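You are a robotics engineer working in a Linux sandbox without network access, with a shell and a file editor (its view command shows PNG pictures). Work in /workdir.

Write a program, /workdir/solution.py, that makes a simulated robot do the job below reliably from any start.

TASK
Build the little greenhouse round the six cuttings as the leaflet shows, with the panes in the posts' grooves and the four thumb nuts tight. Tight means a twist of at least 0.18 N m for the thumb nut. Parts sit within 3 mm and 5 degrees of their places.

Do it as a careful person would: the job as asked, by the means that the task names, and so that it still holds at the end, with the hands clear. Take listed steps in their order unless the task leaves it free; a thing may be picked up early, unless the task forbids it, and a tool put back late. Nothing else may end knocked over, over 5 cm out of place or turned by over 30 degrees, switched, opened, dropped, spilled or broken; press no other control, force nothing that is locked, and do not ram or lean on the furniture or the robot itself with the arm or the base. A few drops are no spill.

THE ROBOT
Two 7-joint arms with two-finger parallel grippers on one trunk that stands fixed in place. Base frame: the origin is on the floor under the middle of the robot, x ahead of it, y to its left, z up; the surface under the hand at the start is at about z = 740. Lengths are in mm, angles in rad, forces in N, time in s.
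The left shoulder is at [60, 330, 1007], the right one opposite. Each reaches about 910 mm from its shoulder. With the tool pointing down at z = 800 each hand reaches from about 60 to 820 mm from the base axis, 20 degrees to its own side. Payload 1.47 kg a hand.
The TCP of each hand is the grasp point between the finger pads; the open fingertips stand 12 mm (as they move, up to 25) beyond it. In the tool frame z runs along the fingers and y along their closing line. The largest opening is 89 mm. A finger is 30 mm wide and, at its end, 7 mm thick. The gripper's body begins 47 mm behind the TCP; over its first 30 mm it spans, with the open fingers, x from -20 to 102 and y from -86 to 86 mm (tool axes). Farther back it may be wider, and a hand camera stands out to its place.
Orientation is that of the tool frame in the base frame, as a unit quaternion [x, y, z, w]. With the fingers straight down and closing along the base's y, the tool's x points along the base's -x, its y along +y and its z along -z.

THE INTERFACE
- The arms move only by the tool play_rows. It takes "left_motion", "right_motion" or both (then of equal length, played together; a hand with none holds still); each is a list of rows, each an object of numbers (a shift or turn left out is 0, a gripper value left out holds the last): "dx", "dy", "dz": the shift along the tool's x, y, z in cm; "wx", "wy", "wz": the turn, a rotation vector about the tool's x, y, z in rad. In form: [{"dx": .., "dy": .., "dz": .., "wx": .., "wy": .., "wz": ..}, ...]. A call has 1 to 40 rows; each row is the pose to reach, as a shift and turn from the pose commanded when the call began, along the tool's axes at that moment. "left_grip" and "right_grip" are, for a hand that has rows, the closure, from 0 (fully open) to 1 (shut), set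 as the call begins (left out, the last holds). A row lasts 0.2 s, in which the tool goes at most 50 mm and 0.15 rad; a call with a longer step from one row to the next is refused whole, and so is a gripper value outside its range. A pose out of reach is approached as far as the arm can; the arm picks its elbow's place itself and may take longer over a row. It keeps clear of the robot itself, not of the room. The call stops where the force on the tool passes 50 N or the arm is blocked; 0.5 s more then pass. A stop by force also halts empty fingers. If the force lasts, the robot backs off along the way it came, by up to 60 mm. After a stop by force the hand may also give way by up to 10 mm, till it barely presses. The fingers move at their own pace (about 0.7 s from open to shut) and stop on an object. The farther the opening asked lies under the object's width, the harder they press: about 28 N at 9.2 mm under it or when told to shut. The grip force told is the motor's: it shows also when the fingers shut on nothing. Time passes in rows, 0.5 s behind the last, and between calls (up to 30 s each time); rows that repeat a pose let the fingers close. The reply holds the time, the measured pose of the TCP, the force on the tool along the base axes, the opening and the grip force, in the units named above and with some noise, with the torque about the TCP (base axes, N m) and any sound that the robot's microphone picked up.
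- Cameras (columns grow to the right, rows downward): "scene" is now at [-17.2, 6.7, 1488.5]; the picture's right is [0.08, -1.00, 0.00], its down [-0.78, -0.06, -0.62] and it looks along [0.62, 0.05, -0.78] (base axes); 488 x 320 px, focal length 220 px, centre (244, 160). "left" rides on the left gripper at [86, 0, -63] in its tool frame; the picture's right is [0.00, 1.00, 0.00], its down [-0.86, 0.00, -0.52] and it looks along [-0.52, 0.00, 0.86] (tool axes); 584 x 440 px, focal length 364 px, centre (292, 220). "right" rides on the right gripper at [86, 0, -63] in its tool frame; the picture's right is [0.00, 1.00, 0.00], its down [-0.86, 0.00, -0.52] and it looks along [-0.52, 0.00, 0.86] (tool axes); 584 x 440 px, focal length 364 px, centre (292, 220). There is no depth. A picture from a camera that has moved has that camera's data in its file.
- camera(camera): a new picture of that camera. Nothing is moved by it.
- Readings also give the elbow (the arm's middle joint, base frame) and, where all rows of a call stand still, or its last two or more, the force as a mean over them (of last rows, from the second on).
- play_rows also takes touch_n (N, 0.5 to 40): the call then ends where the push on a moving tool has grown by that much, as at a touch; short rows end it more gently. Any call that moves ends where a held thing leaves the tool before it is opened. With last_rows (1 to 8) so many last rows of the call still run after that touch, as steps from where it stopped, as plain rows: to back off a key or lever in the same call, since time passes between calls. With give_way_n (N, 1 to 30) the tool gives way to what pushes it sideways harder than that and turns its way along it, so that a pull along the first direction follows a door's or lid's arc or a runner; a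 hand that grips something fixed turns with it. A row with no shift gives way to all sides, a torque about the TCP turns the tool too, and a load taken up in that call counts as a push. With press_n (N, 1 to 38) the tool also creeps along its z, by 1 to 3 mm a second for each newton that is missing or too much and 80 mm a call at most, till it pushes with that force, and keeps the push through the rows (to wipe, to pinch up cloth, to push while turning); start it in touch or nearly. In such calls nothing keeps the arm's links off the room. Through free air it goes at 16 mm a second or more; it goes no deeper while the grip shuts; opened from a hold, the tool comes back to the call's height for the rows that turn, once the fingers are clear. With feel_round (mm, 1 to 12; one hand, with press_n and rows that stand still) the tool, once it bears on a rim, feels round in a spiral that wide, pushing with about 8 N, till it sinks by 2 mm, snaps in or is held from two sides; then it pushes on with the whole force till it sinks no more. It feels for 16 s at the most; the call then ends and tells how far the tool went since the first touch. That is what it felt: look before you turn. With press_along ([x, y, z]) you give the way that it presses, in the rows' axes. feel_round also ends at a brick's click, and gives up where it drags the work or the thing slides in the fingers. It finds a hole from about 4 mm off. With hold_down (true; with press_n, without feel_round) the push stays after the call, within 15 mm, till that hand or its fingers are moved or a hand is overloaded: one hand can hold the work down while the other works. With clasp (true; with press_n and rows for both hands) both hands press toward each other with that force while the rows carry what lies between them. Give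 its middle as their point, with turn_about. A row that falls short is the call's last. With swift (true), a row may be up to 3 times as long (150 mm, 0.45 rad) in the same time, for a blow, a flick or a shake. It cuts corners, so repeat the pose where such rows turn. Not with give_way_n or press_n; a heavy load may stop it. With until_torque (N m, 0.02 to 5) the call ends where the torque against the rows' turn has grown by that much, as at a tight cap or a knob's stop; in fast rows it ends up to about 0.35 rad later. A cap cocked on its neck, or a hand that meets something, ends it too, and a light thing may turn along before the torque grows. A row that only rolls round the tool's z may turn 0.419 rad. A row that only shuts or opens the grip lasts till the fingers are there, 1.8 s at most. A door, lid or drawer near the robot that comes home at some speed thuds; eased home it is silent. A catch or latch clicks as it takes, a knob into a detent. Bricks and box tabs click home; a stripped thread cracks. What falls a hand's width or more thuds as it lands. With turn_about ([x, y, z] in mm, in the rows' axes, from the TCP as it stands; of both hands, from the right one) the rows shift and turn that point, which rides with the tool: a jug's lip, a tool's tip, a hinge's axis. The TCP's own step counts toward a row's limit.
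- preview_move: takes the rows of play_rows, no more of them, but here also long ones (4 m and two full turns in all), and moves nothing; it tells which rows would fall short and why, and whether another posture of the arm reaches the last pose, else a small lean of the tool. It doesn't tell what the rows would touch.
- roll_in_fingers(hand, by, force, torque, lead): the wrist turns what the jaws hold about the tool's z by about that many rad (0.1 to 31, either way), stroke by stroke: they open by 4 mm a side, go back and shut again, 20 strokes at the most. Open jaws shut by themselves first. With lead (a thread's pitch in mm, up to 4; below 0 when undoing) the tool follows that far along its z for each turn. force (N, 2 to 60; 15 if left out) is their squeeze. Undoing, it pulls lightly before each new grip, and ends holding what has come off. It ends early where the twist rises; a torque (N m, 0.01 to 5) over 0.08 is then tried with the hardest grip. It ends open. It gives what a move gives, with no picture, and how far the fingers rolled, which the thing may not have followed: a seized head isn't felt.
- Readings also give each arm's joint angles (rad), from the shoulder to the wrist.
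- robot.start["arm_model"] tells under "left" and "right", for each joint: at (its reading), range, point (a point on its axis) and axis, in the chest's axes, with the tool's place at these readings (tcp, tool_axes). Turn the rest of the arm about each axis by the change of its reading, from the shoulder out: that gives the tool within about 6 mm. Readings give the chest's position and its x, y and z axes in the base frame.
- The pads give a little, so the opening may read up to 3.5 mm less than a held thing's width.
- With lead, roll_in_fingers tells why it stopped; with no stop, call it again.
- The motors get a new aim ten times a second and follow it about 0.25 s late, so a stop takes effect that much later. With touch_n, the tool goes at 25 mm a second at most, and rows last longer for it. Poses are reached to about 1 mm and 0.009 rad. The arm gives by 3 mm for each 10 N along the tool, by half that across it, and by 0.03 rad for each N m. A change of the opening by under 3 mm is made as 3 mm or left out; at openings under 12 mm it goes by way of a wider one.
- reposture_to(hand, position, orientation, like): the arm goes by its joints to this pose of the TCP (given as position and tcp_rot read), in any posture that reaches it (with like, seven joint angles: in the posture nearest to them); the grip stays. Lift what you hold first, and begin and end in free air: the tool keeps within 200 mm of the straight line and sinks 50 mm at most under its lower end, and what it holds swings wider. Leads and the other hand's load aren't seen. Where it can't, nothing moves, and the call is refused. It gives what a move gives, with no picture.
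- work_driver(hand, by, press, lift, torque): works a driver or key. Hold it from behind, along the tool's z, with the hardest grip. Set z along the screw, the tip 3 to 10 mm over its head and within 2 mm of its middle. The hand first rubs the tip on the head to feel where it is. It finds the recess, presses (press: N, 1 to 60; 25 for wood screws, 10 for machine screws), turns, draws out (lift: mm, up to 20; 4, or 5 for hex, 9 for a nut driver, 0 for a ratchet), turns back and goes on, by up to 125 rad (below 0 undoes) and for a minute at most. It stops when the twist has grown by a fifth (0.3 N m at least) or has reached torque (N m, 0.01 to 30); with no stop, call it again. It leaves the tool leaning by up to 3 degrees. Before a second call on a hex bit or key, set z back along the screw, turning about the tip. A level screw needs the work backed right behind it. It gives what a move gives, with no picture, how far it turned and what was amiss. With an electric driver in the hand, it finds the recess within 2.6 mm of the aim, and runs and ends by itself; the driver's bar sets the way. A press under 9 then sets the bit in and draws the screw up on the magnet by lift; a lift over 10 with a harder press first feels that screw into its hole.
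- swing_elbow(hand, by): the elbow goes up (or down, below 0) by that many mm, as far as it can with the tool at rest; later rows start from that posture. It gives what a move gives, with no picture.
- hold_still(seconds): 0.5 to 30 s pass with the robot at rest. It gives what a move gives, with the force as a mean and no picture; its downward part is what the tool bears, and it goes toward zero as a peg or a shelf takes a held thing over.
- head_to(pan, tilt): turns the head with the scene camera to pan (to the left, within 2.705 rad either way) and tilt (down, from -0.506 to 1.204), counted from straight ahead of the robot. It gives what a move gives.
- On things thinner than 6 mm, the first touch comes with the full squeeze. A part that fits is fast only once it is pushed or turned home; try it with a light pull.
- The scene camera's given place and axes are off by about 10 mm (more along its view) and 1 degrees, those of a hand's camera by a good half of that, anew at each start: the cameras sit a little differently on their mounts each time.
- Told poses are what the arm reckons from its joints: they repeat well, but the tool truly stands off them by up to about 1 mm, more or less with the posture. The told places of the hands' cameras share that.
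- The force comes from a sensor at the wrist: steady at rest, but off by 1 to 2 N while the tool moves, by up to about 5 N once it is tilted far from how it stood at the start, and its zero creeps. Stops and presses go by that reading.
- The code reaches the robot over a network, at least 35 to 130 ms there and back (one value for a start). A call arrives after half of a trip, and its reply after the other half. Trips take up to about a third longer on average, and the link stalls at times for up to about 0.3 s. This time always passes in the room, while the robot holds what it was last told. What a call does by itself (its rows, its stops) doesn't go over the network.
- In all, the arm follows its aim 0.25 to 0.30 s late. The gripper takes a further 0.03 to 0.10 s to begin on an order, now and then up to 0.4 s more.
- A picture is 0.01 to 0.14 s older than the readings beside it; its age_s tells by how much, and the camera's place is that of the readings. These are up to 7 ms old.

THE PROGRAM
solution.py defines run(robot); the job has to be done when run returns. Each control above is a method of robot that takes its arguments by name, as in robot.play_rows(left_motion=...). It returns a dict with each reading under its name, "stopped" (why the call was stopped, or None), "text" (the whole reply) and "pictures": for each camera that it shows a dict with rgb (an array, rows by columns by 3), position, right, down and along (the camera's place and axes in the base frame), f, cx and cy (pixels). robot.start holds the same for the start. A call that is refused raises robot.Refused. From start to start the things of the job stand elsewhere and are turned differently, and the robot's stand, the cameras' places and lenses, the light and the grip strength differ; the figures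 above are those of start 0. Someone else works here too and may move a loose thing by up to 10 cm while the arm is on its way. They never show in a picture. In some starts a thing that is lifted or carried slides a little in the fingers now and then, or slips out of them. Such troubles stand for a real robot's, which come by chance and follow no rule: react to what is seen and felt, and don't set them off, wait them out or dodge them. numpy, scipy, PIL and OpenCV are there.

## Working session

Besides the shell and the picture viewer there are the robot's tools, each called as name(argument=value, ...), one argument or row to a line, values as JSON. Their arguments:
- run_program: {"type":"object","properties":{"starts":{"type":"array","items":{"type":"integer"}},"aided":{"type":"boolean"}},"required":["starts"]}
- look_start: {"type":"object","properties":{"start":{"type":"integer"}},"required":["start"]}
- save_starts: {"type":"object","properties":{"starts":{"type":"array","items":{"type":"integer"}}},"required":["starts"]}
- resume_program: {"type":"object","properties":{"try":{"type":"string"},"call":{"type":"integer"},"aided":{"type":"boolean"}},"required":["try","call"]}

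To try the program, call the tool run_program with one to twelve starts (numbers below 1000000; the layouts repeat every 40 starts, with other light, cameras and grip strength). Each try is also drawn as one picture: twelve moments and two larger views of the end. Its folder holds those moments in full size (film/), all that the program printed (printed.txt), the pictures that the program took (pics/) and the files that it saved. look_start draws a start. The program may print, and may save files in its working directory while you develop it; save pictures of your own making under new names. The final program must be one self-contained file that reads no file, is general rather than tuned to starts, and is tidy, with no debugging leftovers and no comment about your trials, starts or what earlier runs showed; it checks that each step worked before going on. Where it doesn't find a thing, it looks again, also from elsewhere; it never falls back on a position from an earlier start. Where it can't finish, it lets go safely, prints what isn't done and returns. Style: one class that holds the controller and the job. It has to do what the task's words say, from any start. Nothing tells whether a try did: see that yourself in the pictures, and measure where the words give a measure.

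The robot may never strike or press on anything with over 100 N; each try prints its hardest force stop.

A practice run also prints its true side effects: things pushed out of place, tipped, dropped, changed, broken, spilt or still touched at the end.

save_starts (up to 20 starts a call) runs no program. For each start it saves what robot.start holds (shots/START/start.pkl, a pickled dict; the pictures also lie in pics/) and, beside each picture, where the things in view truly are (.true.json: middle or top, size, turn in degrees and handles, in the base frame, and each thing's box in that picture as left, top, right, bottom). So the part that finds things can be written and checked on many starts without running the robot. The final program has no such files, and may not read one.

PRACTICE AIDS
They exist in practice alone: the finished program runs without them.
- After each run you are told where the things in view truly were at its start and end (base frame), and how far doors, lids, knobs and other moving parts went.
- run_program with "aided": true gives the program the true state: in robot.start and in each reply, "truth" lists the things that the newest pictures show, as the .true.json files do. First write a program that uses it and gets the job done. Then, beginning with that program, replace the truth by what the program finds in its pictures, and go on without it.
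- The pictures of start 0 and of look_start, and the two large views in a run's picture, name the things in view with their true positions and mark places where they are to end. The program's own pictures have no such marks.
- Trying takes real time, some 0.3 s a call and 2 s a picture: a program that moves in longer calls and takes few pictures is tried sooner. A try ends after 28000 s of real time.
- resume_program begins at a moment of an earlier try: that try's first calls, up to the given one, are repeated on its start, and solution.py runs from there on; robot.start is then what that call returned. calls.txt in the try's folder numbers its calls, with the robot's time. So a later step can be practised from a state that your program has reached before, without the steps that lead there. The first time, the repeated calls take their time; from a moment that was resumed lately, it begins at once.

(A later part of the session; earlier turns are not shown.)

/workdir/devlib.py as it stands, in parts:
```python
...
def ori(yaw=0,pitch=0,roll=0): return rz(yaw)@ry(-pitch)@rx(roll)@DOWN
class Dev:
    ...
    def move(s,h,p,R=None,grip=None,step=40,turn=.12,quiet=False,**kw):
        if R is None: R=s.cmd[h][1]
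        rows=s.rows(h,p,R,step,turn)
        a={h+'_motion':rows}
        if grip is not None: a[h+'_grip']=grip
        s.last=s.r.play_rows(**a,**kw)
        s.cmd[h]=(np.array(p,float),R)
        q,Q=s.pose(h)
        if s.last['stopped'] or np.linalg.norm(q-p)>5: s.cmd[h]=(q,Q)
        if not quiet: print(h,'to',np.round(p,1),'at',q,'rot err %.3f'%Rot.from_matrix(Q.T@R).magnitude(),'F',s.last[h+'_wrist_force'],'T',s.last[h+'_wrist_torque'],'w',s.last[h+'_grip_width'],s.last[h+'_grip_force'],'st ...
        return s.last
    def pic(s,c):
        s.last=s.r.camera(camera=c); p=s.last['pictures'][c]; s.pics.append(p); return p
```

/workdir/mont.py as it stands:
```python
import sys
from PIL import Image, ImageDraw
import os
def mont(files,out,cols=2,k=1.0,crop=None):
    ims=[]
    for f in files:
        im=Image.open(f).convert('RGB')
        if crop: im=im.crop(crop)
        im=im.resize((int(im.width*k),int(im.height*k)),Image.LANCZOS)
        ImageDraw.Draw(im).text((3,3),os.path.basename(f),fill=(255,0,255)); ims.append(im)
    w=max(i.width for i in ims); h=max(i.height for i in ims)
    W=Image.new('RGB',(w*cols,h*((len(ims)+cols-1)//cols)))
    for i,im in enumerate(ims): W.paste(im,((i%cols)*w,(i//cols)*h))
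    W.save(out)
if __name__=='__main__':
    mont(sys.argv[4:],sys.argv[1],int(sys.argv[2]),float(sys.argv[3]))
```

View /workdir/v/a.png

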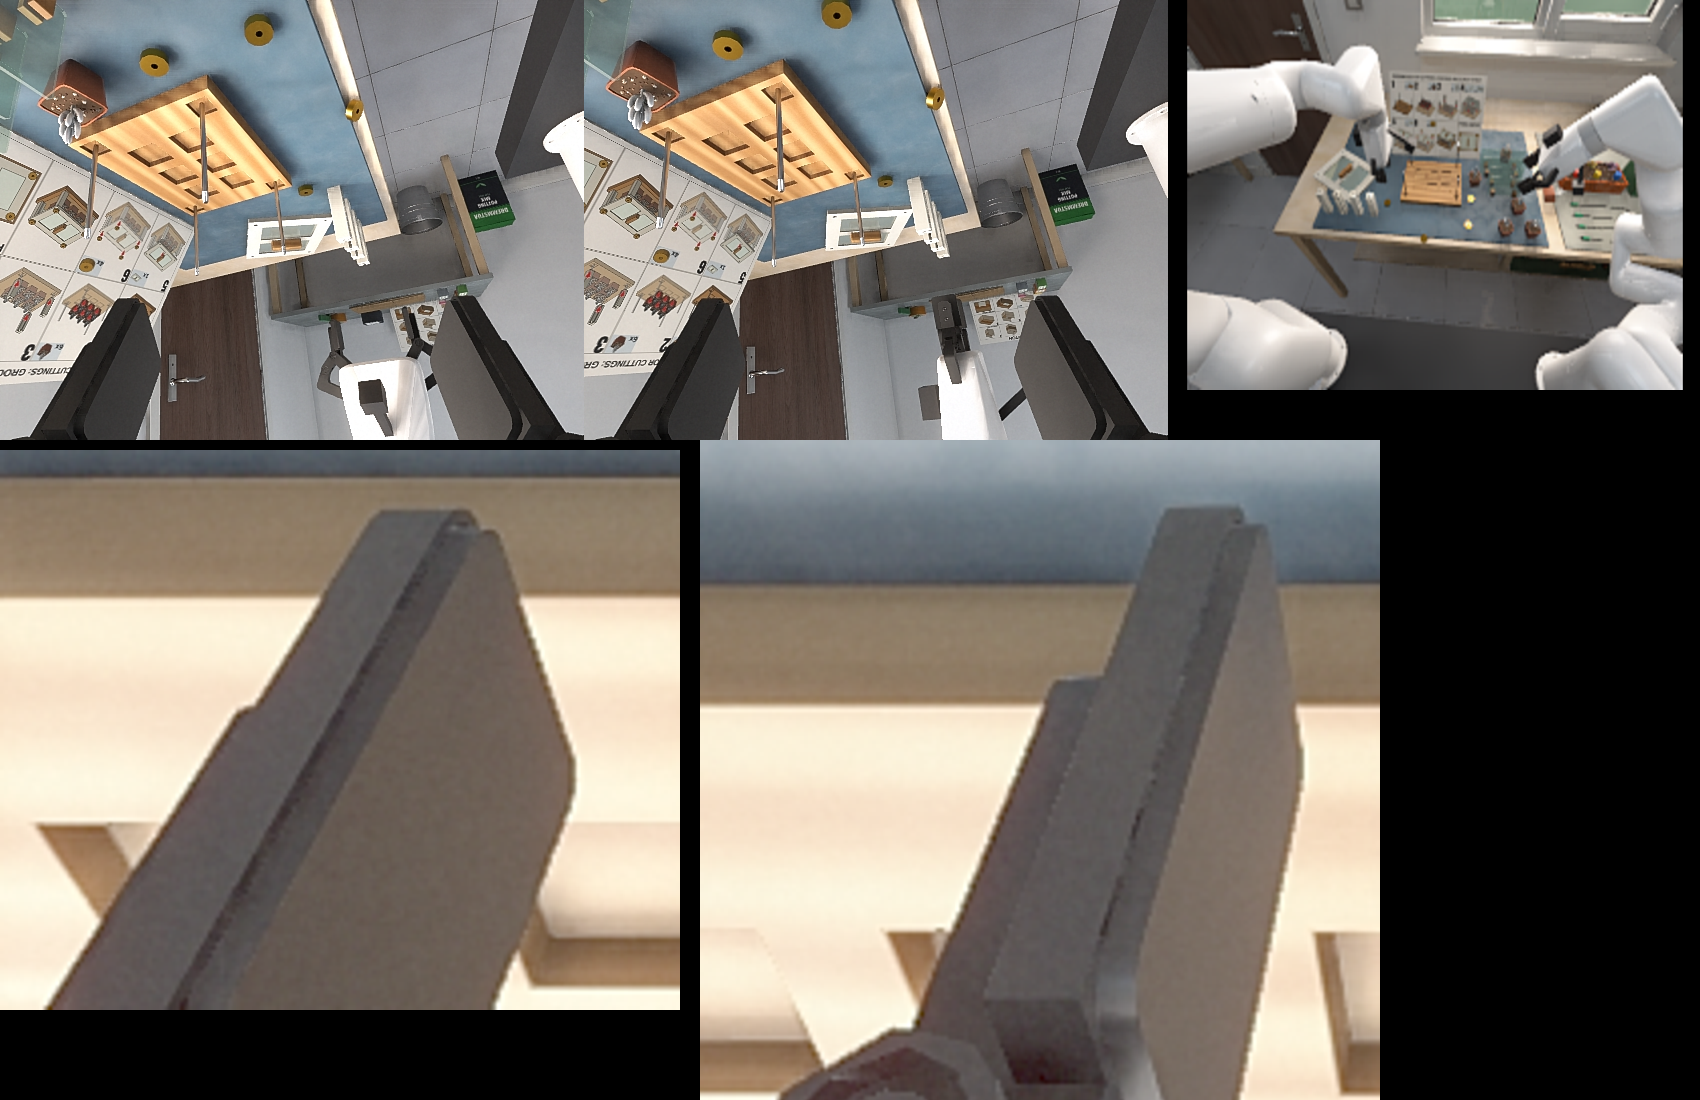

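```bash
cd /workdir; cat > meas.py <<'E'
import numpy as np, json, cv2, glob
from types import SimpleNamespace as NS
from scipy.spatial.transform import Rotation as Rot
from scipy.optimize import least_squares
from scipy.ndimage import map_coordinates
def load(f):
    j=json.load(open(f[:-4]+'.json')); rgb=cv2.imread(f)[:,:,::-1].copy()
    R=np.array([j['right'],j['down'],j['along']]).T; R=Rot.from_matrix(R).as_matrix()
    return NS(rgb=rgb,img=cv2.GaussianBlur(rgb.astype('f4'),(0,0),.7),R0=R,p0=np.array(j['position']),R=R,p=np.array(j['position']),f=j['f'],c=np.array([j['cx']-.5,j['cy']-.5]),name=f,k=0.)
def mount(v,m):
    v.R=v.R0@Rot.from_rotvec(m[3:6]/100).as_matrix(); v.p=v.p0+v.R0@m[:3]
def proj(v,P):
    q=(np.asarray(P,float)-v.p)@v.R; x=q[...,:2]/q[...,2:]
    return x*(1+v.k*(x**2).sum(-1,keepdims=True))*v.f+v.c
def ray(v,uv):
    uv=np.asarray(uv,float); d=np.concatenate([(uv-v.c)/v.f,np.ones(uv.shape[:-1]+(1,))],-1)@v.R.T; return d
def onz(v,uv,z,ax=2):
    d=ray(v,uv); return v.p+d*((z-v.p[ax])/d[...,ax:ax+1])
def search(v,P,T,reach):
    u=proj(v,P); t=proj(v,P+.1*T)-u; t/=np.linalg.norm(t,axis=1,keepdims=True)+1e-9; n=np.c_[-t[:,1],t[:,0]]
    s=np.arange(-reach-1,reach+1.01,.5); g=0
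    for o in (-1,0,1):
        xy=(u[:,None]+n[:,None]*s[None,:,None]+o*t[:,None]).astype('f4')
        g=g+cv2.remap(v.img,xy[...,0],xy[...,1],cv2.INTER_CUBIC,borderMode=cv2.BORDER_REPLICATE)/3
    g=np.linalg.norm(g[:,2:]-g[:,:-2],axis=2); s=s[1:-1]
    k=np.argmax((g*np.exp(-.5*(s/reach)**2))[:,1:-1],1)+1; i=np.arange(len(u))
    a,b,c=g[i,k-1],g[i,k],g[i,k+1]; ok=(b>=a)&(b>=c)&(b>8)
    off=s[k]+.25*(a-c)/np.minimum(a-2*b+c,-1e-6)
    h,w=v.img.shape[:2]; ok&=(u[:,0]>4)&(u[:,0]<w-5)&(u[:,1]>4)&(u[:,1]<h-5)
    e=u+n*off[:,None]
    ii=np.clip(e.astype(int),0,[w-1,h-1]); dark=cv2.dilate((v.rgb.max(2)<45).astype('u1'),np.ones((7,7)))
    ok&=~((dark[ii[:,1],ii[:,0]]>0)&(e[:,1]>280))
    return e,n,ok,b
def seg(a,b,n):
    a=np.array(a,float);b=np.array(b,float); t=np.linspace(.1,.9,n)[:,None]; return np.c_[a+(b-a)*t,np.tile((b-a)/np.linalg.norm(b-a),(n,1))]
def rect(x,y,hx,hy,z,n):
    c=[(x-hx,y-hy,z),(x+hx,y-hy,z),(x+hx,y+hy,z),(x-hx,y+hy,z)]; return np.vstack([seg(c[i],c[(i+1)%4],n) for i in range(4)])
def circ(x,y,z,r,n):
    a=np.arange(n)*2*np.pi/n; return np.c_[x+r*np.cos(a),y+r*np.sin(a),z+0*a,-np.sin(a),np.cos(a),0*a]
def fit(views,model,x0,free,reaches=(8,6,4,3,2,2),verbose=True):
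    x=dict(x0)
    for reach in reaches:
        obs=[]
        for v in views:
            E=model(x,v); obs.append(search(v,E[:,:3],E[:,3:],reach))
        def res(y):
            xx=dict(x); xx.update(zip(free,y)); out=[]
            for v,(e,n,ok,b) in zip(views,obs):
                E=model(xx,v); out.append((((proj(v,E[:,:3])-e)*n).sum(1)*np.minimum(1,b/25))[ok])
            return np.concatenate(out)
        r=least_squares(res,[x[k] for k in free],loss='cauchy',f_scale=max(.3,reach/6),max_nfev=15); x.update(zip(free,r.x))
    if verbose: print('n',len(r.fun),'med',np.median(abs(r.fun)).round(3),{k:round(float(x[k]),3) for k in free})
    return x
def draw(v,E,k=2,box=None):
    im=cv2.resize(v.rgb,None,fx=k,fy=k,interpolation=cv2.INTER_CUBIC)
    for u in proj(v,E[:,:3]): cv2.circle(im,tuple(np.round(((u+.5)*k-.5)*16).astype(int).tolist()),12,(255,0,0),-1,cv2.LINE_AA,4)
    return im if box is None else im[box[1]*k:box[3]*k,box[0]*k:box[2]*k]
def save(f,ims,cols=2):
    h=max(i.shape[0] for i in ims); w=max(i.shape[1] for i in ims); W=np.zeros((h*((len(ims)+cols-1)//cols),w*cols,3),'u1')
    for i,im in enumerate(ims): W[i//cols*h:i//cols*h+im.shape[0],i%cols*w:i%cols*w+im.shape[1]]=im
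    cv2.imwrite(f,W[:,:,::-1])
E
cat > m1.py <<'E'
from meas import *
V=[load(f'runs/004_start0/pics/{n}_left.png') for n in ('000','018','020','023','025')]+[load('runs/005_start0/pics/006_left.png')]
v=V[2]
for uv in [(173,801),(648,801),(628,1141),(264,887),(340,887),(268,961),(372,887),(269,999),(189,817),(239,817),(192,866)]:
    print(uv,onz(v,[uv[0]/1.4,(uv[1]-616)/1.4],767).round(1))
def model(x,v):
    mount(v,np.array([x['m%d'%i] for i in range(6)])); v.k=x['k']; v.f=x['f']
    E=[rect(0,0,x['hx'],x['hy'],0,40)]
    for i in(-1,1):
        for j in(-1,0,1): E.append(rect(i*x['px'],j*x['py'],x['ph'],x['ph'],0,8))
        for j in(-1,1): E.append(rect(i*x['rx'],j*x['ry'],x['rh'],x['rh'],0,5))
    E=np.vstack(E); R=Rot.from_euler('z',x['a'],degrees=True).as_matrix()
    return np.c_[E[:,:3]@R.T+[x['x'],x['y'],x['z']],E[:,3:]@R.T]
x=dict(x=620,y=65,z=767,a=0,hx=96,hy=124,px=30,py=56,ph=20,rx=76,ry=104,rh=13,k=0,f=364.4,**{'m%d'%i:0 for i in range(6)})
x=fit(V,model,x,['x','y','z','a']+['m%d'%i for i in range(6)],(12,10,8))
x=fit(V,model,x,[k for k in x if k not in 'kf'])
import pickle; pickle.dump(x,open('x.pkl','wb'))
x2=fit(V,model,x,list(x),(2,2))
save('v/a.png',[draw(v,model(x,v),1) for v in V],3)
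E
python3 m1.py
```

```text
(173, 801) [520.6 -60.7 767. ]
(648, 801) [520.1 192.1 767. ]
(628, 1141) [715.5 194.3 767. ]
(264, 887) [566.3 -14.1 767. ]
(340, 887) [566.2  27.4 767. ]
(268, 961) [607.6 -13.5 767. ]
(372, 887) [566.2  44.8 767. ]
(269, 999) [629.5 -13.8 767. ]
(189, 817) [529.  -52.7 767. ]
(239, 817) [528.9 -26.  767. ]
(192, 866) [555.  -52.7 767. ]
n 1771 med 0.627 {'x': 614.737, 'y': 40.081, 'z': 772.084, 'a': -0.01, 'm0': -23.987, 'm1': -3.945, 'm2': 0.789, 'm3': -0.641, 'm4': -0.385, 'm5': 0.288}
n 1679 med 0.123 {'x': 615.132, 'y': 37.947, 'z': 772.428, 'a': 0.028, 'hx': 95.689, 'hy': 123.562, 'px': 30.961, 'py': 57.786, 'ph': 20.336, 'rx': 74.845, 'ry': 102.64, 'rh': 12.67, 'm0': -26.087, 'm1': -3.336, 'm2': 1.463, 'm3': -0.635, 'm4': -0.41, 'm5': 0.235}
n 1656 med 0.123 {'x': 615.075, 'y': 38.062, 'z': 772.395, 'a': 0.028, 'hx': 95.681, 'hy': 123.558, 'px': 30.954, 'py': 57.781, 'ph': 20.338, 'rx': 74.833, 'ry': 102.639, 'rh': 12.669, 'k': -0.001, 'f': 364.511, 'm0': -25.98, 'm1': -3.376, 'm2': 1.469, 'm3': -0.631, 'm4': -0.407, 'm5': 0.236}
```

```bash
cd /workdir; python3 - <<'E'
s=open('devlib.py').read()
s=s.replace("if s.last['stopped'] or np.linalg.norm(q-p)>5: s.cmd[h]=(q,Q)","if s.last['stopped'] or np.linalg.norm(q-p)>2.5 or Rot.from_matrix(Q.T@R).magnitude()>.02: s.cmd[h]=(q,Q)")
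s+='''    def look(s,h,tgt,dist,yaw,pitch,**k):
        R=ori(yaw,pitch); a=R@np.array([-.517,0,.856]); cam=np.array(tgt)-a*dist
        s.move(h,cam-R@np.array([86,0,-63.]),R,**k); return s.pic(h)
'''
open('devlib.py','w').write(s)
E
cat > solution.py <<'E'
import sys, os
sys.path.insert(0,'/workdir')
from devlib import *
def run(robot):
    d=Dev(robot); B=[618,65,790]
    d.move('right',[400,-350,1040],ori())
    for yaw,pitch,dist in ((0,0,330),(0,-15,300),(45,-20,330),(90,-25,330),(135,-35,330),(180,-35,300),(180,-65,330),(225,-55,330),(270,-20,330)):
        d.look('left',B,dist,yaw,pitch)
    d.look('left',[645,451,770],300,180,-30); d.look('left',[645,451,770],260,135,-40); d.look('left',[645,451,770],260,180,-70)
    d.look('left',[480,377,849],190,180,-30); d.look('left',[480,377,849],200,90,-20)
    d.look('left',[540,235,755],180,90,-20); d.look('left',[540,235,755],180,180,-30)
    d.move('left',[400,350,1040],ori(90))
    for yaw,pitch,dist in ((0,0,330),(0,-10,300),(-45,-20,330),(-90,-45,330),(-135,-45,330),(-180,-35,300),(-180,-65,330)):
        d.look('right',B,dist,yaw,pitch)
    d.look('right',[448,-222,780],200,-180,-30); d.look('right',[448,-222,780],200,-180,-70); d.look('right',[670,-235,800],260,-180,-35); d.look('right',[670,-235,800],260,-90,-25);  d.look('right',[605,-443,773],200,-90,-25)
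    d.look('right',[605,-443,773],200,-180,-40)
    d.move('right',[420,-150,1100],ori(-90,-60)); d.move('right',[420,-20,1020],ori(-90,-110))
    d.move('left',[420,200,940],ori(90)); d.pic('right')
    d.move('left',[420,200,940],ori(90),grip=.48); d.pic('right')
    d.move('left',[420,200,940],ori(180)); d.pic('right')
    d.move('left',[420,200,940],ori(270),grip=.95); d.pic('right')
E
```

```text
(no output)
```

run_program(
  starts=[0],
)

```text
start 0: the program ran to its end; ended at 88 s after 70 calls; force stops 0; side effects: none; picture: runs/006_start0/film.png
truly, at the start (base frame, mm): cocoon cutting middle [448.0, -222.0, 791.0], turned -71.0 degrees; cocoon cutting middle [605.0, -443.0, 773.0], turned -92.0 degrees; cocoon cutting middle [647.0, -115.0, 791.0], turned -80.0 degrees; cocoon cutting middle [451.0, -321.0, 791.0], turned -171.0 degrees; cocoon cutting middle [535.0, -281.0, 791.0], turned 105.0 degrees; cocoon cutting middle [782.0, -262.0, 791.0], turned -102.0 degrees; corner post middle [480.0, 470.0, 799.0], turned 0.0 degrees; corner post middle [480.0, 408.0, 799.0], turned -180.0 degrees; corner post middle [480.0, 346.0, 799.0], turned -90.0 degrees; corner post middle [480.0, 284.0, 799.0], turned 90.0 degrees; long pane middle [735.0, -235.0, 796.0], turned -90.0 degrees; long pane middle [690.0, -235.0, 796.0], turned -90.0 degrees; short pane middle [645.0, -235.0, 796.0], turned -90.0 degrees; short pane middle [600.0, -235.0, 796.0], turned -90.0 degrees; greenhouse roof middle [645.0, 451.0, 765.0], turned -118.0 degrees; thumb nut middle [402.0, 78.0, 751.0], turned 154.0 degrees
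truly, at the end (base frame, mm): cocoon cutting middle [448.0, -222.0, 791.0], turned -71.0 degrees; cocoon cutting middle [451.0, -321.0, 791.0], turned -171.0 degrees; cocoon cutting middle [782.0, -262.0, 791.0], turned -102.0 degrees; corner post middle [480.0, 470.0, 799.0], turned 0.0 degrees; corner post middle [480.0, 408.0, 799.0], turned -180.0 degrees; corner post middle [480.0, 346.0, 799.0], turned -90.0 degrees; corner post middle [480.0, 222.0, 761.0], turned 32.0 degrees; long pane middle [735.0, -235.0, 796.0], turned -90.0 degrees; long pane middle [690.0, -235.0, 796.0], turned -90.0 degrees; short pane middle [645.0, -235.0, 796.0], turned -90.0 degrees; greenhouse roof middle [645.0, 451.0, 765.0], turned -118.0 degrees; thumb nut middle [402.0, 78.0, 751.0], turned 154.0 degrees; thumb nut middle [524.0, 241.0, 755.0], turned -149.0 degrees; thumb nut middle [459.0, -87.0, 755.0], turned -15.0 degrees; greenhouse base middle [615.0, 65.0, 818.0], turned -90.0 degrees; blue work board middle [690.0, 65.0, 757.0], turned -90.0 degrees
215, 1.831, 0.281, 0.6, 0.588]
right to [454.8  65.  959.4] at [454.9  63.8 960.3] rot err 0.007 F [-0.8, -0.7, 0.1] T [0.02, -0.04, 0.06] w 88.7 0.0 stop None t 53.3 q [2.407, 1.077, -1.508, 2.37, 0.154, 0.112, 1.147]
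right to [ 409.  -222.   882.4] at [ 410.  -222.7  883.2] rot err 0.004 F [-0.5, -0.2, 0.4] T [0.02, -0.02, 0.01] w 88.7 0.1 stop None t 56.5 q [3.079, 0.51, -2.623, 2.965, 0.164, 0.148, 0.298]
right to [ 352.3 -222.   833.4] at [ 352.  -221.6  833.4] rot err 0.004 F [-0.2, -0.8, 0.0] T [0.03, -0.02, 0.07] w 88.7 0.1 stop None t 60.6 q [2.904, 1.456, -0.817, 2.889, 2.866, 0.08, -0.593]
right to [ 618.1 -235.   958.5] at [ 463.5 -227.5  885. ] rot err 0.354 F [-0.8, -0.6, -0.1] T [0.04, -0.08, 0.04] w 88.7 0.0 stop None t 62.1 q [2.361, 1.62, -1.445, 2.838, 2.288, 0.761, -0.733]
right to [ 670.  -258.5  965.1] at [ 669.3 -259.2  965.7] rot err 0.003 F [0.1, -0.4, 0.3] T [0.01, 0.03, 0.03] w 88.7 0.1 stop None t 66.6 q [0.649, 0.77, -1.093, 1.361, 1.07, 1.593, -2.026]
right to [ 605.  -473.   878.4] at [ 604.7 -473.2  878.2] rot err 0.000 F [-0.3, -0.6, 0.0] T [0.05, -0.03, 0.02] w 88.7 0.2 stop None t 68.8 q [0.347, 0.852, -1.11, 1.534, 1.061, 1.597, -2.491]
right to [ 548.8 -443.   867.1] at [ 547.9 -443.   867.3] rot err 0.007 F [-0.5, 0.1, 0.0] T [-0.01, -0.03, -0.02] w 88.7 0.1 stop None t 72.4 q [1.279, 0.642, -1.52, 2.454, 1.878, 0.648, -1.639]
right to [ 420 -150 1100] at [ 419.5 -150.3 1100.8] rot err 0.005 F [0.0, -1.8, 0.0] T [0.1, 0.02, 0.03] w 88.7 0.0 stop None t 76.7 q [2.089, 0.559, -2.395, 2.286, 1.295, 1.834, -2.061]
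right to [ 420  -20 1020] at [ 419.8  -20.  1021.1] rot err 0.006 F [1.3, -3.5, -0.4] T [-0.18, -0.07, 0.17] w 88.7 0.0 stop None t 79.0 q [2.33, -0.436, -2.131, 2.461, 1.696, 1.503, -2.763]
left to [420 200 940] at [429.  300.2 971.4] rot err 0.474 F [0.0, 0.4, 0.4] T [-0.07, 0.01, -0.02] w 88.7 0.1 stop None t 79.8 q [2.131, -1.264, -1.115, 2.107, 1.972, -1.646, -3.063]
left to [420 200 940] at [427.  290.2 968.2] rot err 0.436 F [0.2, 0.3, 0.2] T [-0.05, 0.05, -0.02] w 46.1 0.1 stop None t 81.3 q [2.161, -1.258, -1.127, 2.107, 1.977, -1.642, -3.072]
left to [420 200 940] at [420.6 200.  940.7] rot err 0.009 F [0.5, 0.4, -0.1] T [-0.07, 0.08, -0.01] w 46.1 0.0 stop None t 84.0 q [2.464, -0.841, -1.529, 1.915, 2.271, -1.381, -1.958]
left to [420 200 940] at [419.9 200.1 940.1] rot err 0.006 F [0.4, 0.1, 0.1] T [-0.03, 0.06, -0.01] w 4.4 0.0 stop None t 87.6 q [2.548, -0.51, -1.864, 1.857, 2.608, -1.185, -0.703]
```

```bash
cd /workdir
P=runs/006_start0/pics; ls $P/*.png | xargs -n1 basename | tr '\n' ' '; L=($(ls $P/*_right.png)); python3 mont.py v/b.png 3 1.0 ${L[@]:8:2} ${L[@]:11:3} ${L[@]:15:3}  $(ls $P/*_left.png | sed -n '17p')
```

```text
000_left.png 000_right.png 000_scene.png 003_left.png 005_left.png 008_left.png 010_left.png 012_left.png 015_left.png 017_left.png 019_left.png 022_left.png 024_left.png 027_left.png 029_left.png 031_left.png 034_left.png 036_left.png 038_left.png 042_right.png 044_right.png 047_right.png 049_right.png 052_right.png 054_right.png 056_right.png 059_right.png 061_right.png 064_right.png 066_right.png 069_right.png 071_right.png 076_right.png 078_right.png 081_right.png 083_right.png 
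```

View /workdir/v/b.png

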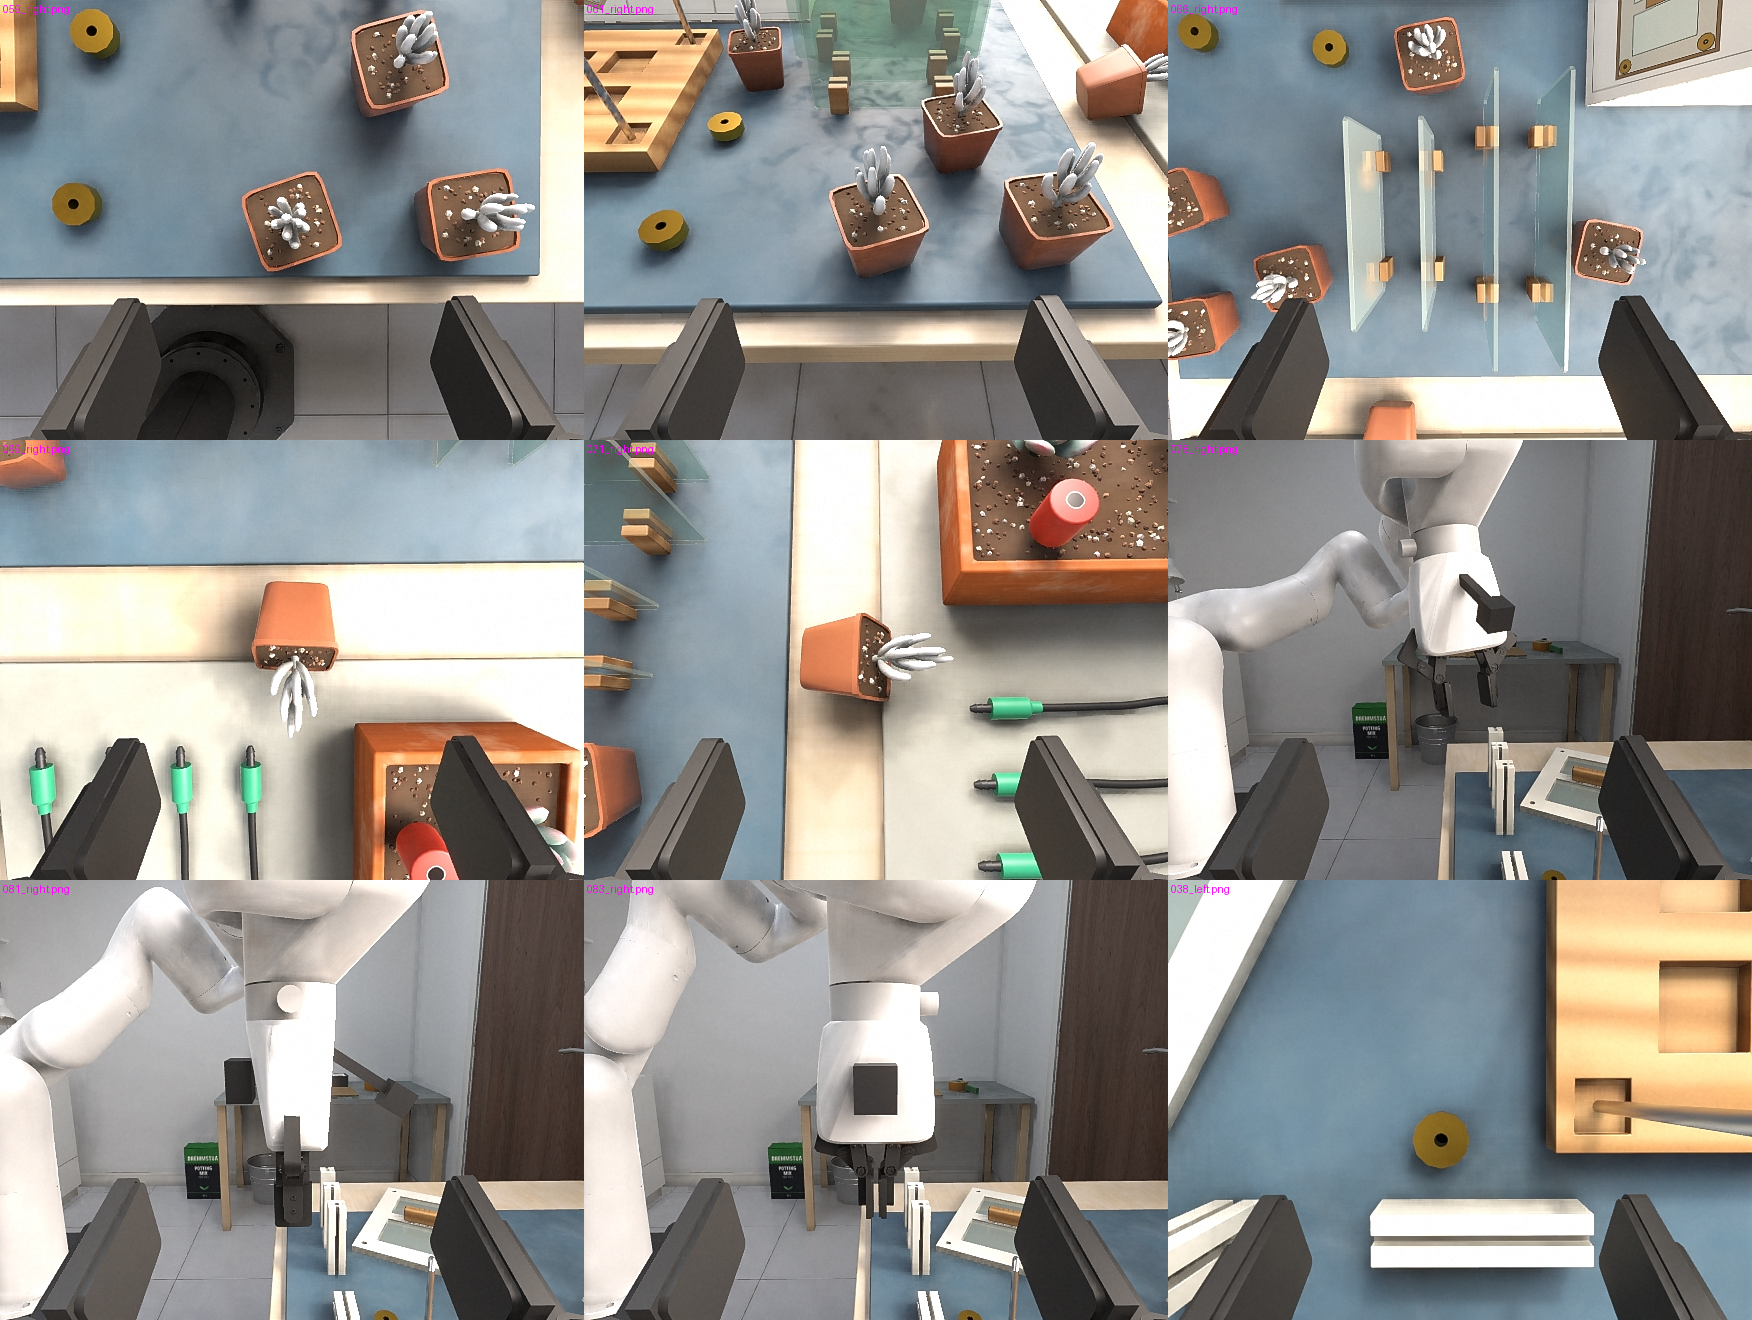

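```bash
cd /workdir; cat > m2.py <<'E'
from meas import *
import pickle
P='runs/006_start0/pics/'
VL=[load(P+f'{n}_left.png') for n in ('003','005','008','010','012','015','017','019','022')]
VR=[load(P+f'{n}_right.png') for n in ('042','044','047','049','052','054','056')]
def cal(x,v):
    h='l' if 'left' in v.name else 'r'
    mount(v,np.array([x[h+str(i)] for i in range(6)]))
def place(E,x):
    R=Rot.from_euler('z',x['a'],degrees=True).as_matrix()
    return np.c_[E[:,:3]@R.T+[x['x'],x['y'],x['z']],E[:,3:]@R.T]
def model(x,v):
    cal(x,v)
    E=[rect(0,0,x['hx'],x['hy'],0,40)]
    for i in(-1,1):
        for j in(-1,0,1): E.append(rect(i*x['px'],j*x['py'],x['ph'],x['ph'],0,8))
        for j in(-1,1): E.append(rect(i*x['rx'],j*x['ry'],x['rh'],x['rh'],0,5))
    return place(np.vstack(E),x)
if __name__=='__main__':
    M=[h+str(i) for h in 'lr' for i in range(6)]
    x=dict(x=615,y=65,z=769,a=0,hx=96,hy=124,px=31,py=58,ph=20.4,rx=75,ry=103,rh=12.7,**{m:0 for m in M})
    x=fit(VL+VR,model,x,['x','y','z','a']+M,(16,12,10,8,6))
    x=fit(VL+VR,model,x,list(x),(4,3,2))
    pickle.dump(x,open('x.pkl','wb'))
    for v in VL+VR:
        print(v.name[-13:],end=' '); fit([v],model,x,['x','y','z','a'],(3,2))
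    for n,pts in (('081',[(275,1227),(312,1227),(275,1151),(330,1148),(247,1022),(335,1018),(244,983),(225,1059),(225,1103),(254,1103),(373,1100),(399,1116),(418,1098),(393,1078),(335,1050),(242,900),(410,890),(300,968)]),('083',[(858-584,1217),(889-584,1217),(818-584,1140),(934-584,1140),(824-584,1025),(930-584,1025),(938-584,992),(938-584,1015),(853-584,1064),(897-584,1114),(812-584,1152)])):
        v=load(P+n+'_right.png'); cal(x,v)
        print([(onz(v,[a,b-880],200,1)-[420,200,940]).round(0)[[0,2]].tolist() for a,b in pts])
E
python3 m2.py
```

```text
n 6650 med 0.354 {'x': 615.608, 'y': 65.766, 'z': 772.033, 'a': -0.005, 'l0': 2.497, 'l1': -2.785, 'l2': 1.073, 'l3': -0.445, 'l4': -0.526, 'l5': 0.218, 'r0': -1.301, 'r1': -0.192, 'r2': -7.039, 'r3': 0.44, 'r4': 0.347, 'r5': 1.094}
n 5772 med 0.213 {'x': 615.413, 'y': 65.834, 'z': 771.664, 'a': 0.095, 'hx': 96.681, 'hy': 124.819, 'px': 31.228, 'py': 58.343, 'ph': 20.555, 'rx': 75.538, 'ry': 103.701, 'rh': 12.773, 'l0': 2.602, 'l1': -3.336, 'l2': -0.923, 'l3': -0.596, 'l4': -0.548, 'l5': 0.047, 'r0': -1.189, 'r1': -1.243, 'r2': -8.897, 'r3': 0.27, 'r4': 0.383, 'r5': 0.87}
/003_left.png n 403 med 0.067 {'x': 615.372, 'y': 66.008, 'z': 771.608, 'a': 0.092}
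/005_left.png n 398 med 0.095 {'x': 615.352, 'y': 65.661, 'z': 771.892, 'a': 0.07}
/008_left.png n 414 med 0.06 {'x': 615.304, 'y': 66.055, 'z': 771.538, 'a': 0.062}
/010_left.png n 417 med 0.115 {'x': 615.467, 'y': 66.423, 'z': 771.737, 'a': 0.088}
/012_left.png n 421 med 0.06 {'x': 615.257, 'y': 65.76, 'z': 771.436, 'a': 0.094}
/015_left.png n 414 med 0.105 {'x': 615.356, 'y': 66.066, 'z': 771.808, 'a': 0.13}
/017_left.png n 392 med 0.073 {'x': 615.904, 'y': 65.949, 'z': 771.624, 'a': 0.213}
/019_left.png n 403 med 0.092 {'x': 615.187, 'y': 65.858, 'z': 771.57, 'a': 0.197}
/022_left.png n 413 med 0.098 {'x': 615.527, 'y': 66.251, 'z': 771.702, 'a': 0.132}
042_right.png n 403 med 0.114 {'x': 615.489, 'y': 65.57, 'z': 770.754, 'a': 0.06}
044_right.png n 396 med 0.119 {'x': 615.674, 'y': 65.532, 'z': 771.762, 'a': 0.016}
047_right.png n 402 med 0.121 {'x': 615.613, 'y': 65.747, 'z': 771.326, 'a': -0.007}
049_right.png n 405 med 0.115 {'x': 617.896, 'y': 65.687, 'z': 771.685, 'a': -0.062}
052_right.png n 252 med 0.113 {'x': 616.325, 'y': 65.642, 'z': 772.256, 'a': 0.028}
054_right.png n 283 med 0.095 {'x': 618.597, 'y': 65.024, 'z': 772.347, 'a': 0.076}
056_right.png n 402 med 0.098 {'x': 617.105, 'y': 65.66, 'z': 772.452, 'a': 0.128}
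[[-16.0, -41.0], [19.0, -42.0], [-15.0, 34.0], [35.0, 37.0], [-37.0, 150.0], [38.0, 153.0], [-38.0, 182.0], [-57.0, 119.0], [-59.0, 80.0], [-33.0, 79.0], [73.0, 81.0], [97.0, 66.0], [113.0, 82.0], [90.0, 101.0], [39.0, 125.0], [-38.0, 246.0], [97.0, 252.0], [9.0, 193.0]]
[[-17.0, -31.0], [12.0, -31.0], [-52.0, 45.0], [53.0, 44.0], [-43.0, 147.0], [48.0, 147.0], [54.0, 174.0], [54.0, 155.0], [-19.0, 114.0], [20.0, 69.0], [-58.0, 34.0]]
```

```bash
cd /workdir; cat > m3.py <<'E'
from meas import *
from m2 import cal, place, model as basem
import pickle
x=pickle.load(open('x.pkl','rb'))
P='runs/006_start0/pics/'; Q='runs/004_start0/pics/'
VL=[load(P+f'{n}_left.png') for n in ('003','005','008','010','012','015','017','019','022')]+[load(Q+n+'_left.png') for n in ('018','020','023')]
x.update(hx=96,hy=124,px=31,py=58,ph=20.4,rx=75,ry=103,rh=12.7)
x=fit(VL,basem,x,['x','y','z','a','ph','rh']+['l%d'%i for i in range(6)],(4,3,2))
pickle.dump(x,open('x.pkl','wb'))
def crop(v,p,r,k):
    u=proj(v,np.array(p,float)); im=cv2.getRectSubPix(v.rgb,(2*r,2*r),tuple(u)); return cv2.resize(im,None,fx=k,fy=k,interpolation=cv2.INTER_CUBIC)
def L(f):
    v=load(f); cal(x,v); return v
ims=[crop(L(Q+'013_left.png'),[690,168,882],25,8),crop(L(Q+'011_left.png'),[690,168,882],25,8),crop(L(Q+'018_left.png'),[540,168,882],25,8),crop(L(Q+'020_left.png'),[540,168,882],25,8)]
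v=L(Q+'025_left.png'); ims+=[crop(v,[480,346,849],40,5),crop(L(Q+'030_left.png'),[645,451,770],100,2),crop(L(P+'038_left.png'),[524,241,761],40,5),crop(L(P+'069_right.png'),[605,-430,773],66,3)]
save('v/a.png',ims,4)
# post
def post(y,v):
    cal(x,v); h=y['h']; g=y['g']; d=y['d']
    c=[(-h,-h),(h,-h),(h,-g),(d,-g),(d,g),(h,g),(h,h),(g,h),(g,d),(-g,d),(-g,h),(-h,h)]
    E=np.vstack([seg(c[i]+(0,),c[(i+1)%12]+(0,),5) for i in range(12)]+[circ(0,0,0,y['r'],16)])
    return place(E,y)
for n in (Q+'025_left.png',Q+'027_left.png',P+'031_left.png'):
  for yy,a in((346,-90),(408,180)):
    y=dict(x=480,y=yy,z=849,a=a,h=12,g=2.3,d=7,r=3.8); y=fit([L(n)],post,y,['x','y','a'],(8,6,4),False); fit([L(n)],post,y,['x','y','a','h','g','d','r'],(3,2,2))
def roof(y,v):
    cal(x,v); E=[rect(0,0,y['hx'],y['hy'],0,40)]
    for i in(-1,1):
        E.append(rect(i*y['wc'],0,y['wx'],y['wy'],0,20))
        for j in (-1,1): E.append(circ(i*y['rx'],j*y['ry'],0,y['r'],12))
    return place(np.vstack(E),y)
V=[L(Q+'030_left.png')]+[L(P+n+'_left.png') for n in('024','027','029')]
y=dict(x=645,y=451,z=757,a=-118,hx=118,hy=90,wc=52,wx=40,wy=62,rx=103,ry=75,r=4)
y=fit(V,roof,y,['x','y','z','a'],(8,6),False); y=fit(V,roof,y,list(y),(8,6,4,3,2))
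def handle(w,v):
    cal(x,v); return place(rect(0,0,w['hx'],w['hy'],w['zz'],20),y)
w=fit(V,handle,dict(hx=8,hy=38,zz=24),['hx','hy','zz'],(8,6,4,3))
save('v/b.png',[draw(v,np.vstack([roof(y,v),handle(w,v)]),1) for v in V],2)
def nut(y,v):
    cal(x,v); return place(np.vstack([circ(0,0,0,y['R'],36),circ(0,0,0,y['r'],12)]),y)
fit([L(P+'038_left.png'),L(P+'036_left.png'),L(P+'008_left.png'),L(Q+'020_left.png')],nut,dict(x=524,y=241,z=761,a=0,R=13,r=3),['x','y','z','R','r'],(6,4,3,2))
E
python3 m3.py
```

```text
n 4698 med 0.162 {'x': 615.357, 'y': 66.005, 'z': 772.004, 'a': 0.064, 'ph': 20.391, 'rh': 12.684, 'l0': 1.988, 'l1': -2.887, 'l2': 1.017, 'l3': -0.484, 'l4': -0.393, 'l5': 0.152}
n 74 med 0.064 {'x': 481.644, 'y': 346.591, 'a': -89.934, 'h': 11.959, 'g': 2.356, 'd': 6.445, 'r': 3.671}
n 70 med 0.087 {'x': 481.597, 'y': 409.186, 'a': 179.697, 'h': 11.986, 'g': 2.367, 'd': 6.642, 'r': 3.711}
n 73 med 0.069 {'x': 481.091, 'y': 346.565, 'a': -89.958, 'h': 11.959, 'g': 2.489, 'd': 6.479, 'r': 3.808}
n 74 med 0.116 {'x': 480.992, 'y': 409.387, 'a': 180.079, 'h': 11.997, 'g': 2.432, 'd': 6.485, 'r': 3.777}
n 71 med 0.062 {'x': 480.368, 'y': 346.344, 'a': -89.714, 'h': 12.099, 'g': 2.292, 'd': 6.453, 'r': 3.651}
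n 74 med 0.059 {'x': 480.218, 'y': 408.845, 'a': 180.081, 'h': 12.081, 'g': 2.382, 'd': 6.479, 'r': 3.698}
n 1218 med 0.272 {'x': 644.729, 'y': 452.114, 'z': 760.576, 'a': -118.165, 'hx': 117.806, 'hy': 89.832, 'wc': 48.989, 'wx': 38.155, 'wy': 60.05, 'rx': 102.809, 'ry': 74.981, 'r': 4.081}
n 278 med 0.579 {'hx': 7.966, 'hy': 33.539, 'zz': 21.483}
n 150 med 0.17 {'x': 524.053, 'y': 241.969, 'z': 763.684, 'R': 13.32, 'r': 3.113}
```

View /workdir/v/a.png

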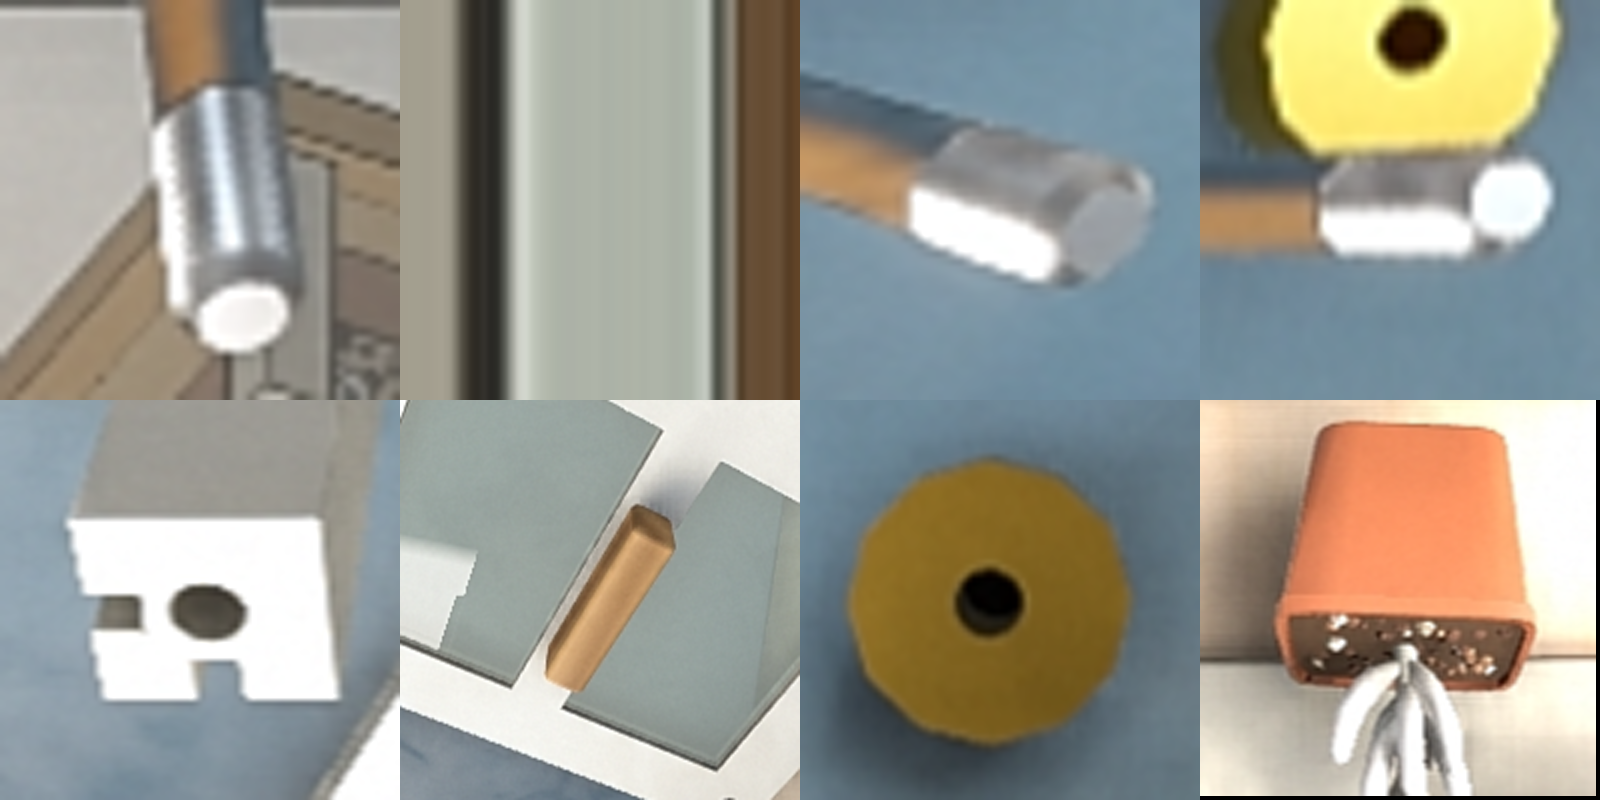

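```bash
cd /workdir
cat > solution.py <<'E'
import sys, os
sys.path.insert(0,'/workdir')
from devlib import *
def run(robot):
    d=Dev(robot); h='right'
    def st(tag,r):
        d.last=r; print(tag,r[h+'_position'],r[h+'_wrist_force'],r[h+'_wrist_torque'],r[h+'_grip_width'],r[h+'_grip_force'],'q7',r[h+'_joint angles'][6],r['stopped'],r['clock'],[l for l in r['text'].split('\n') if not l.startswith(('left_','right_','chest','head','clock'))])
    d.move('left',[400,300,1040])
    d.move(h,[459.5,-86.5,860],ori(),grip=.5)
    d.move(h,[459.5,-86.5,776],step=20); d.pic(h)
    d.move(h,[459.5,-86.5,776],grip=1); d.pic(h)
    d.move(h,[459.5,-86.5,940]); d.move(h,[540.5,-37.4,930],ori(10)); d.pic(h)
    d.move(h,[540.5,-37.4,918]);d.pic(h)
    r=d.move(h,[540.5,-37.4,905],step=1,touch_n=3); st('touch',r); d.pic(h)
    for i in range(5):
        r=robot.play_rows(right_motion=[{'wz':.3*(k+1)} for k in range(3)],press_n=4); st('turn',r)
    d.pic(h)
    for i in range(4):
        r=robot.roll_in_fingers(hand=h,by=18.85,lead=1.0,torque=.25); st('roll',r); d.pic(h)
E
```

```text
(no output)
```

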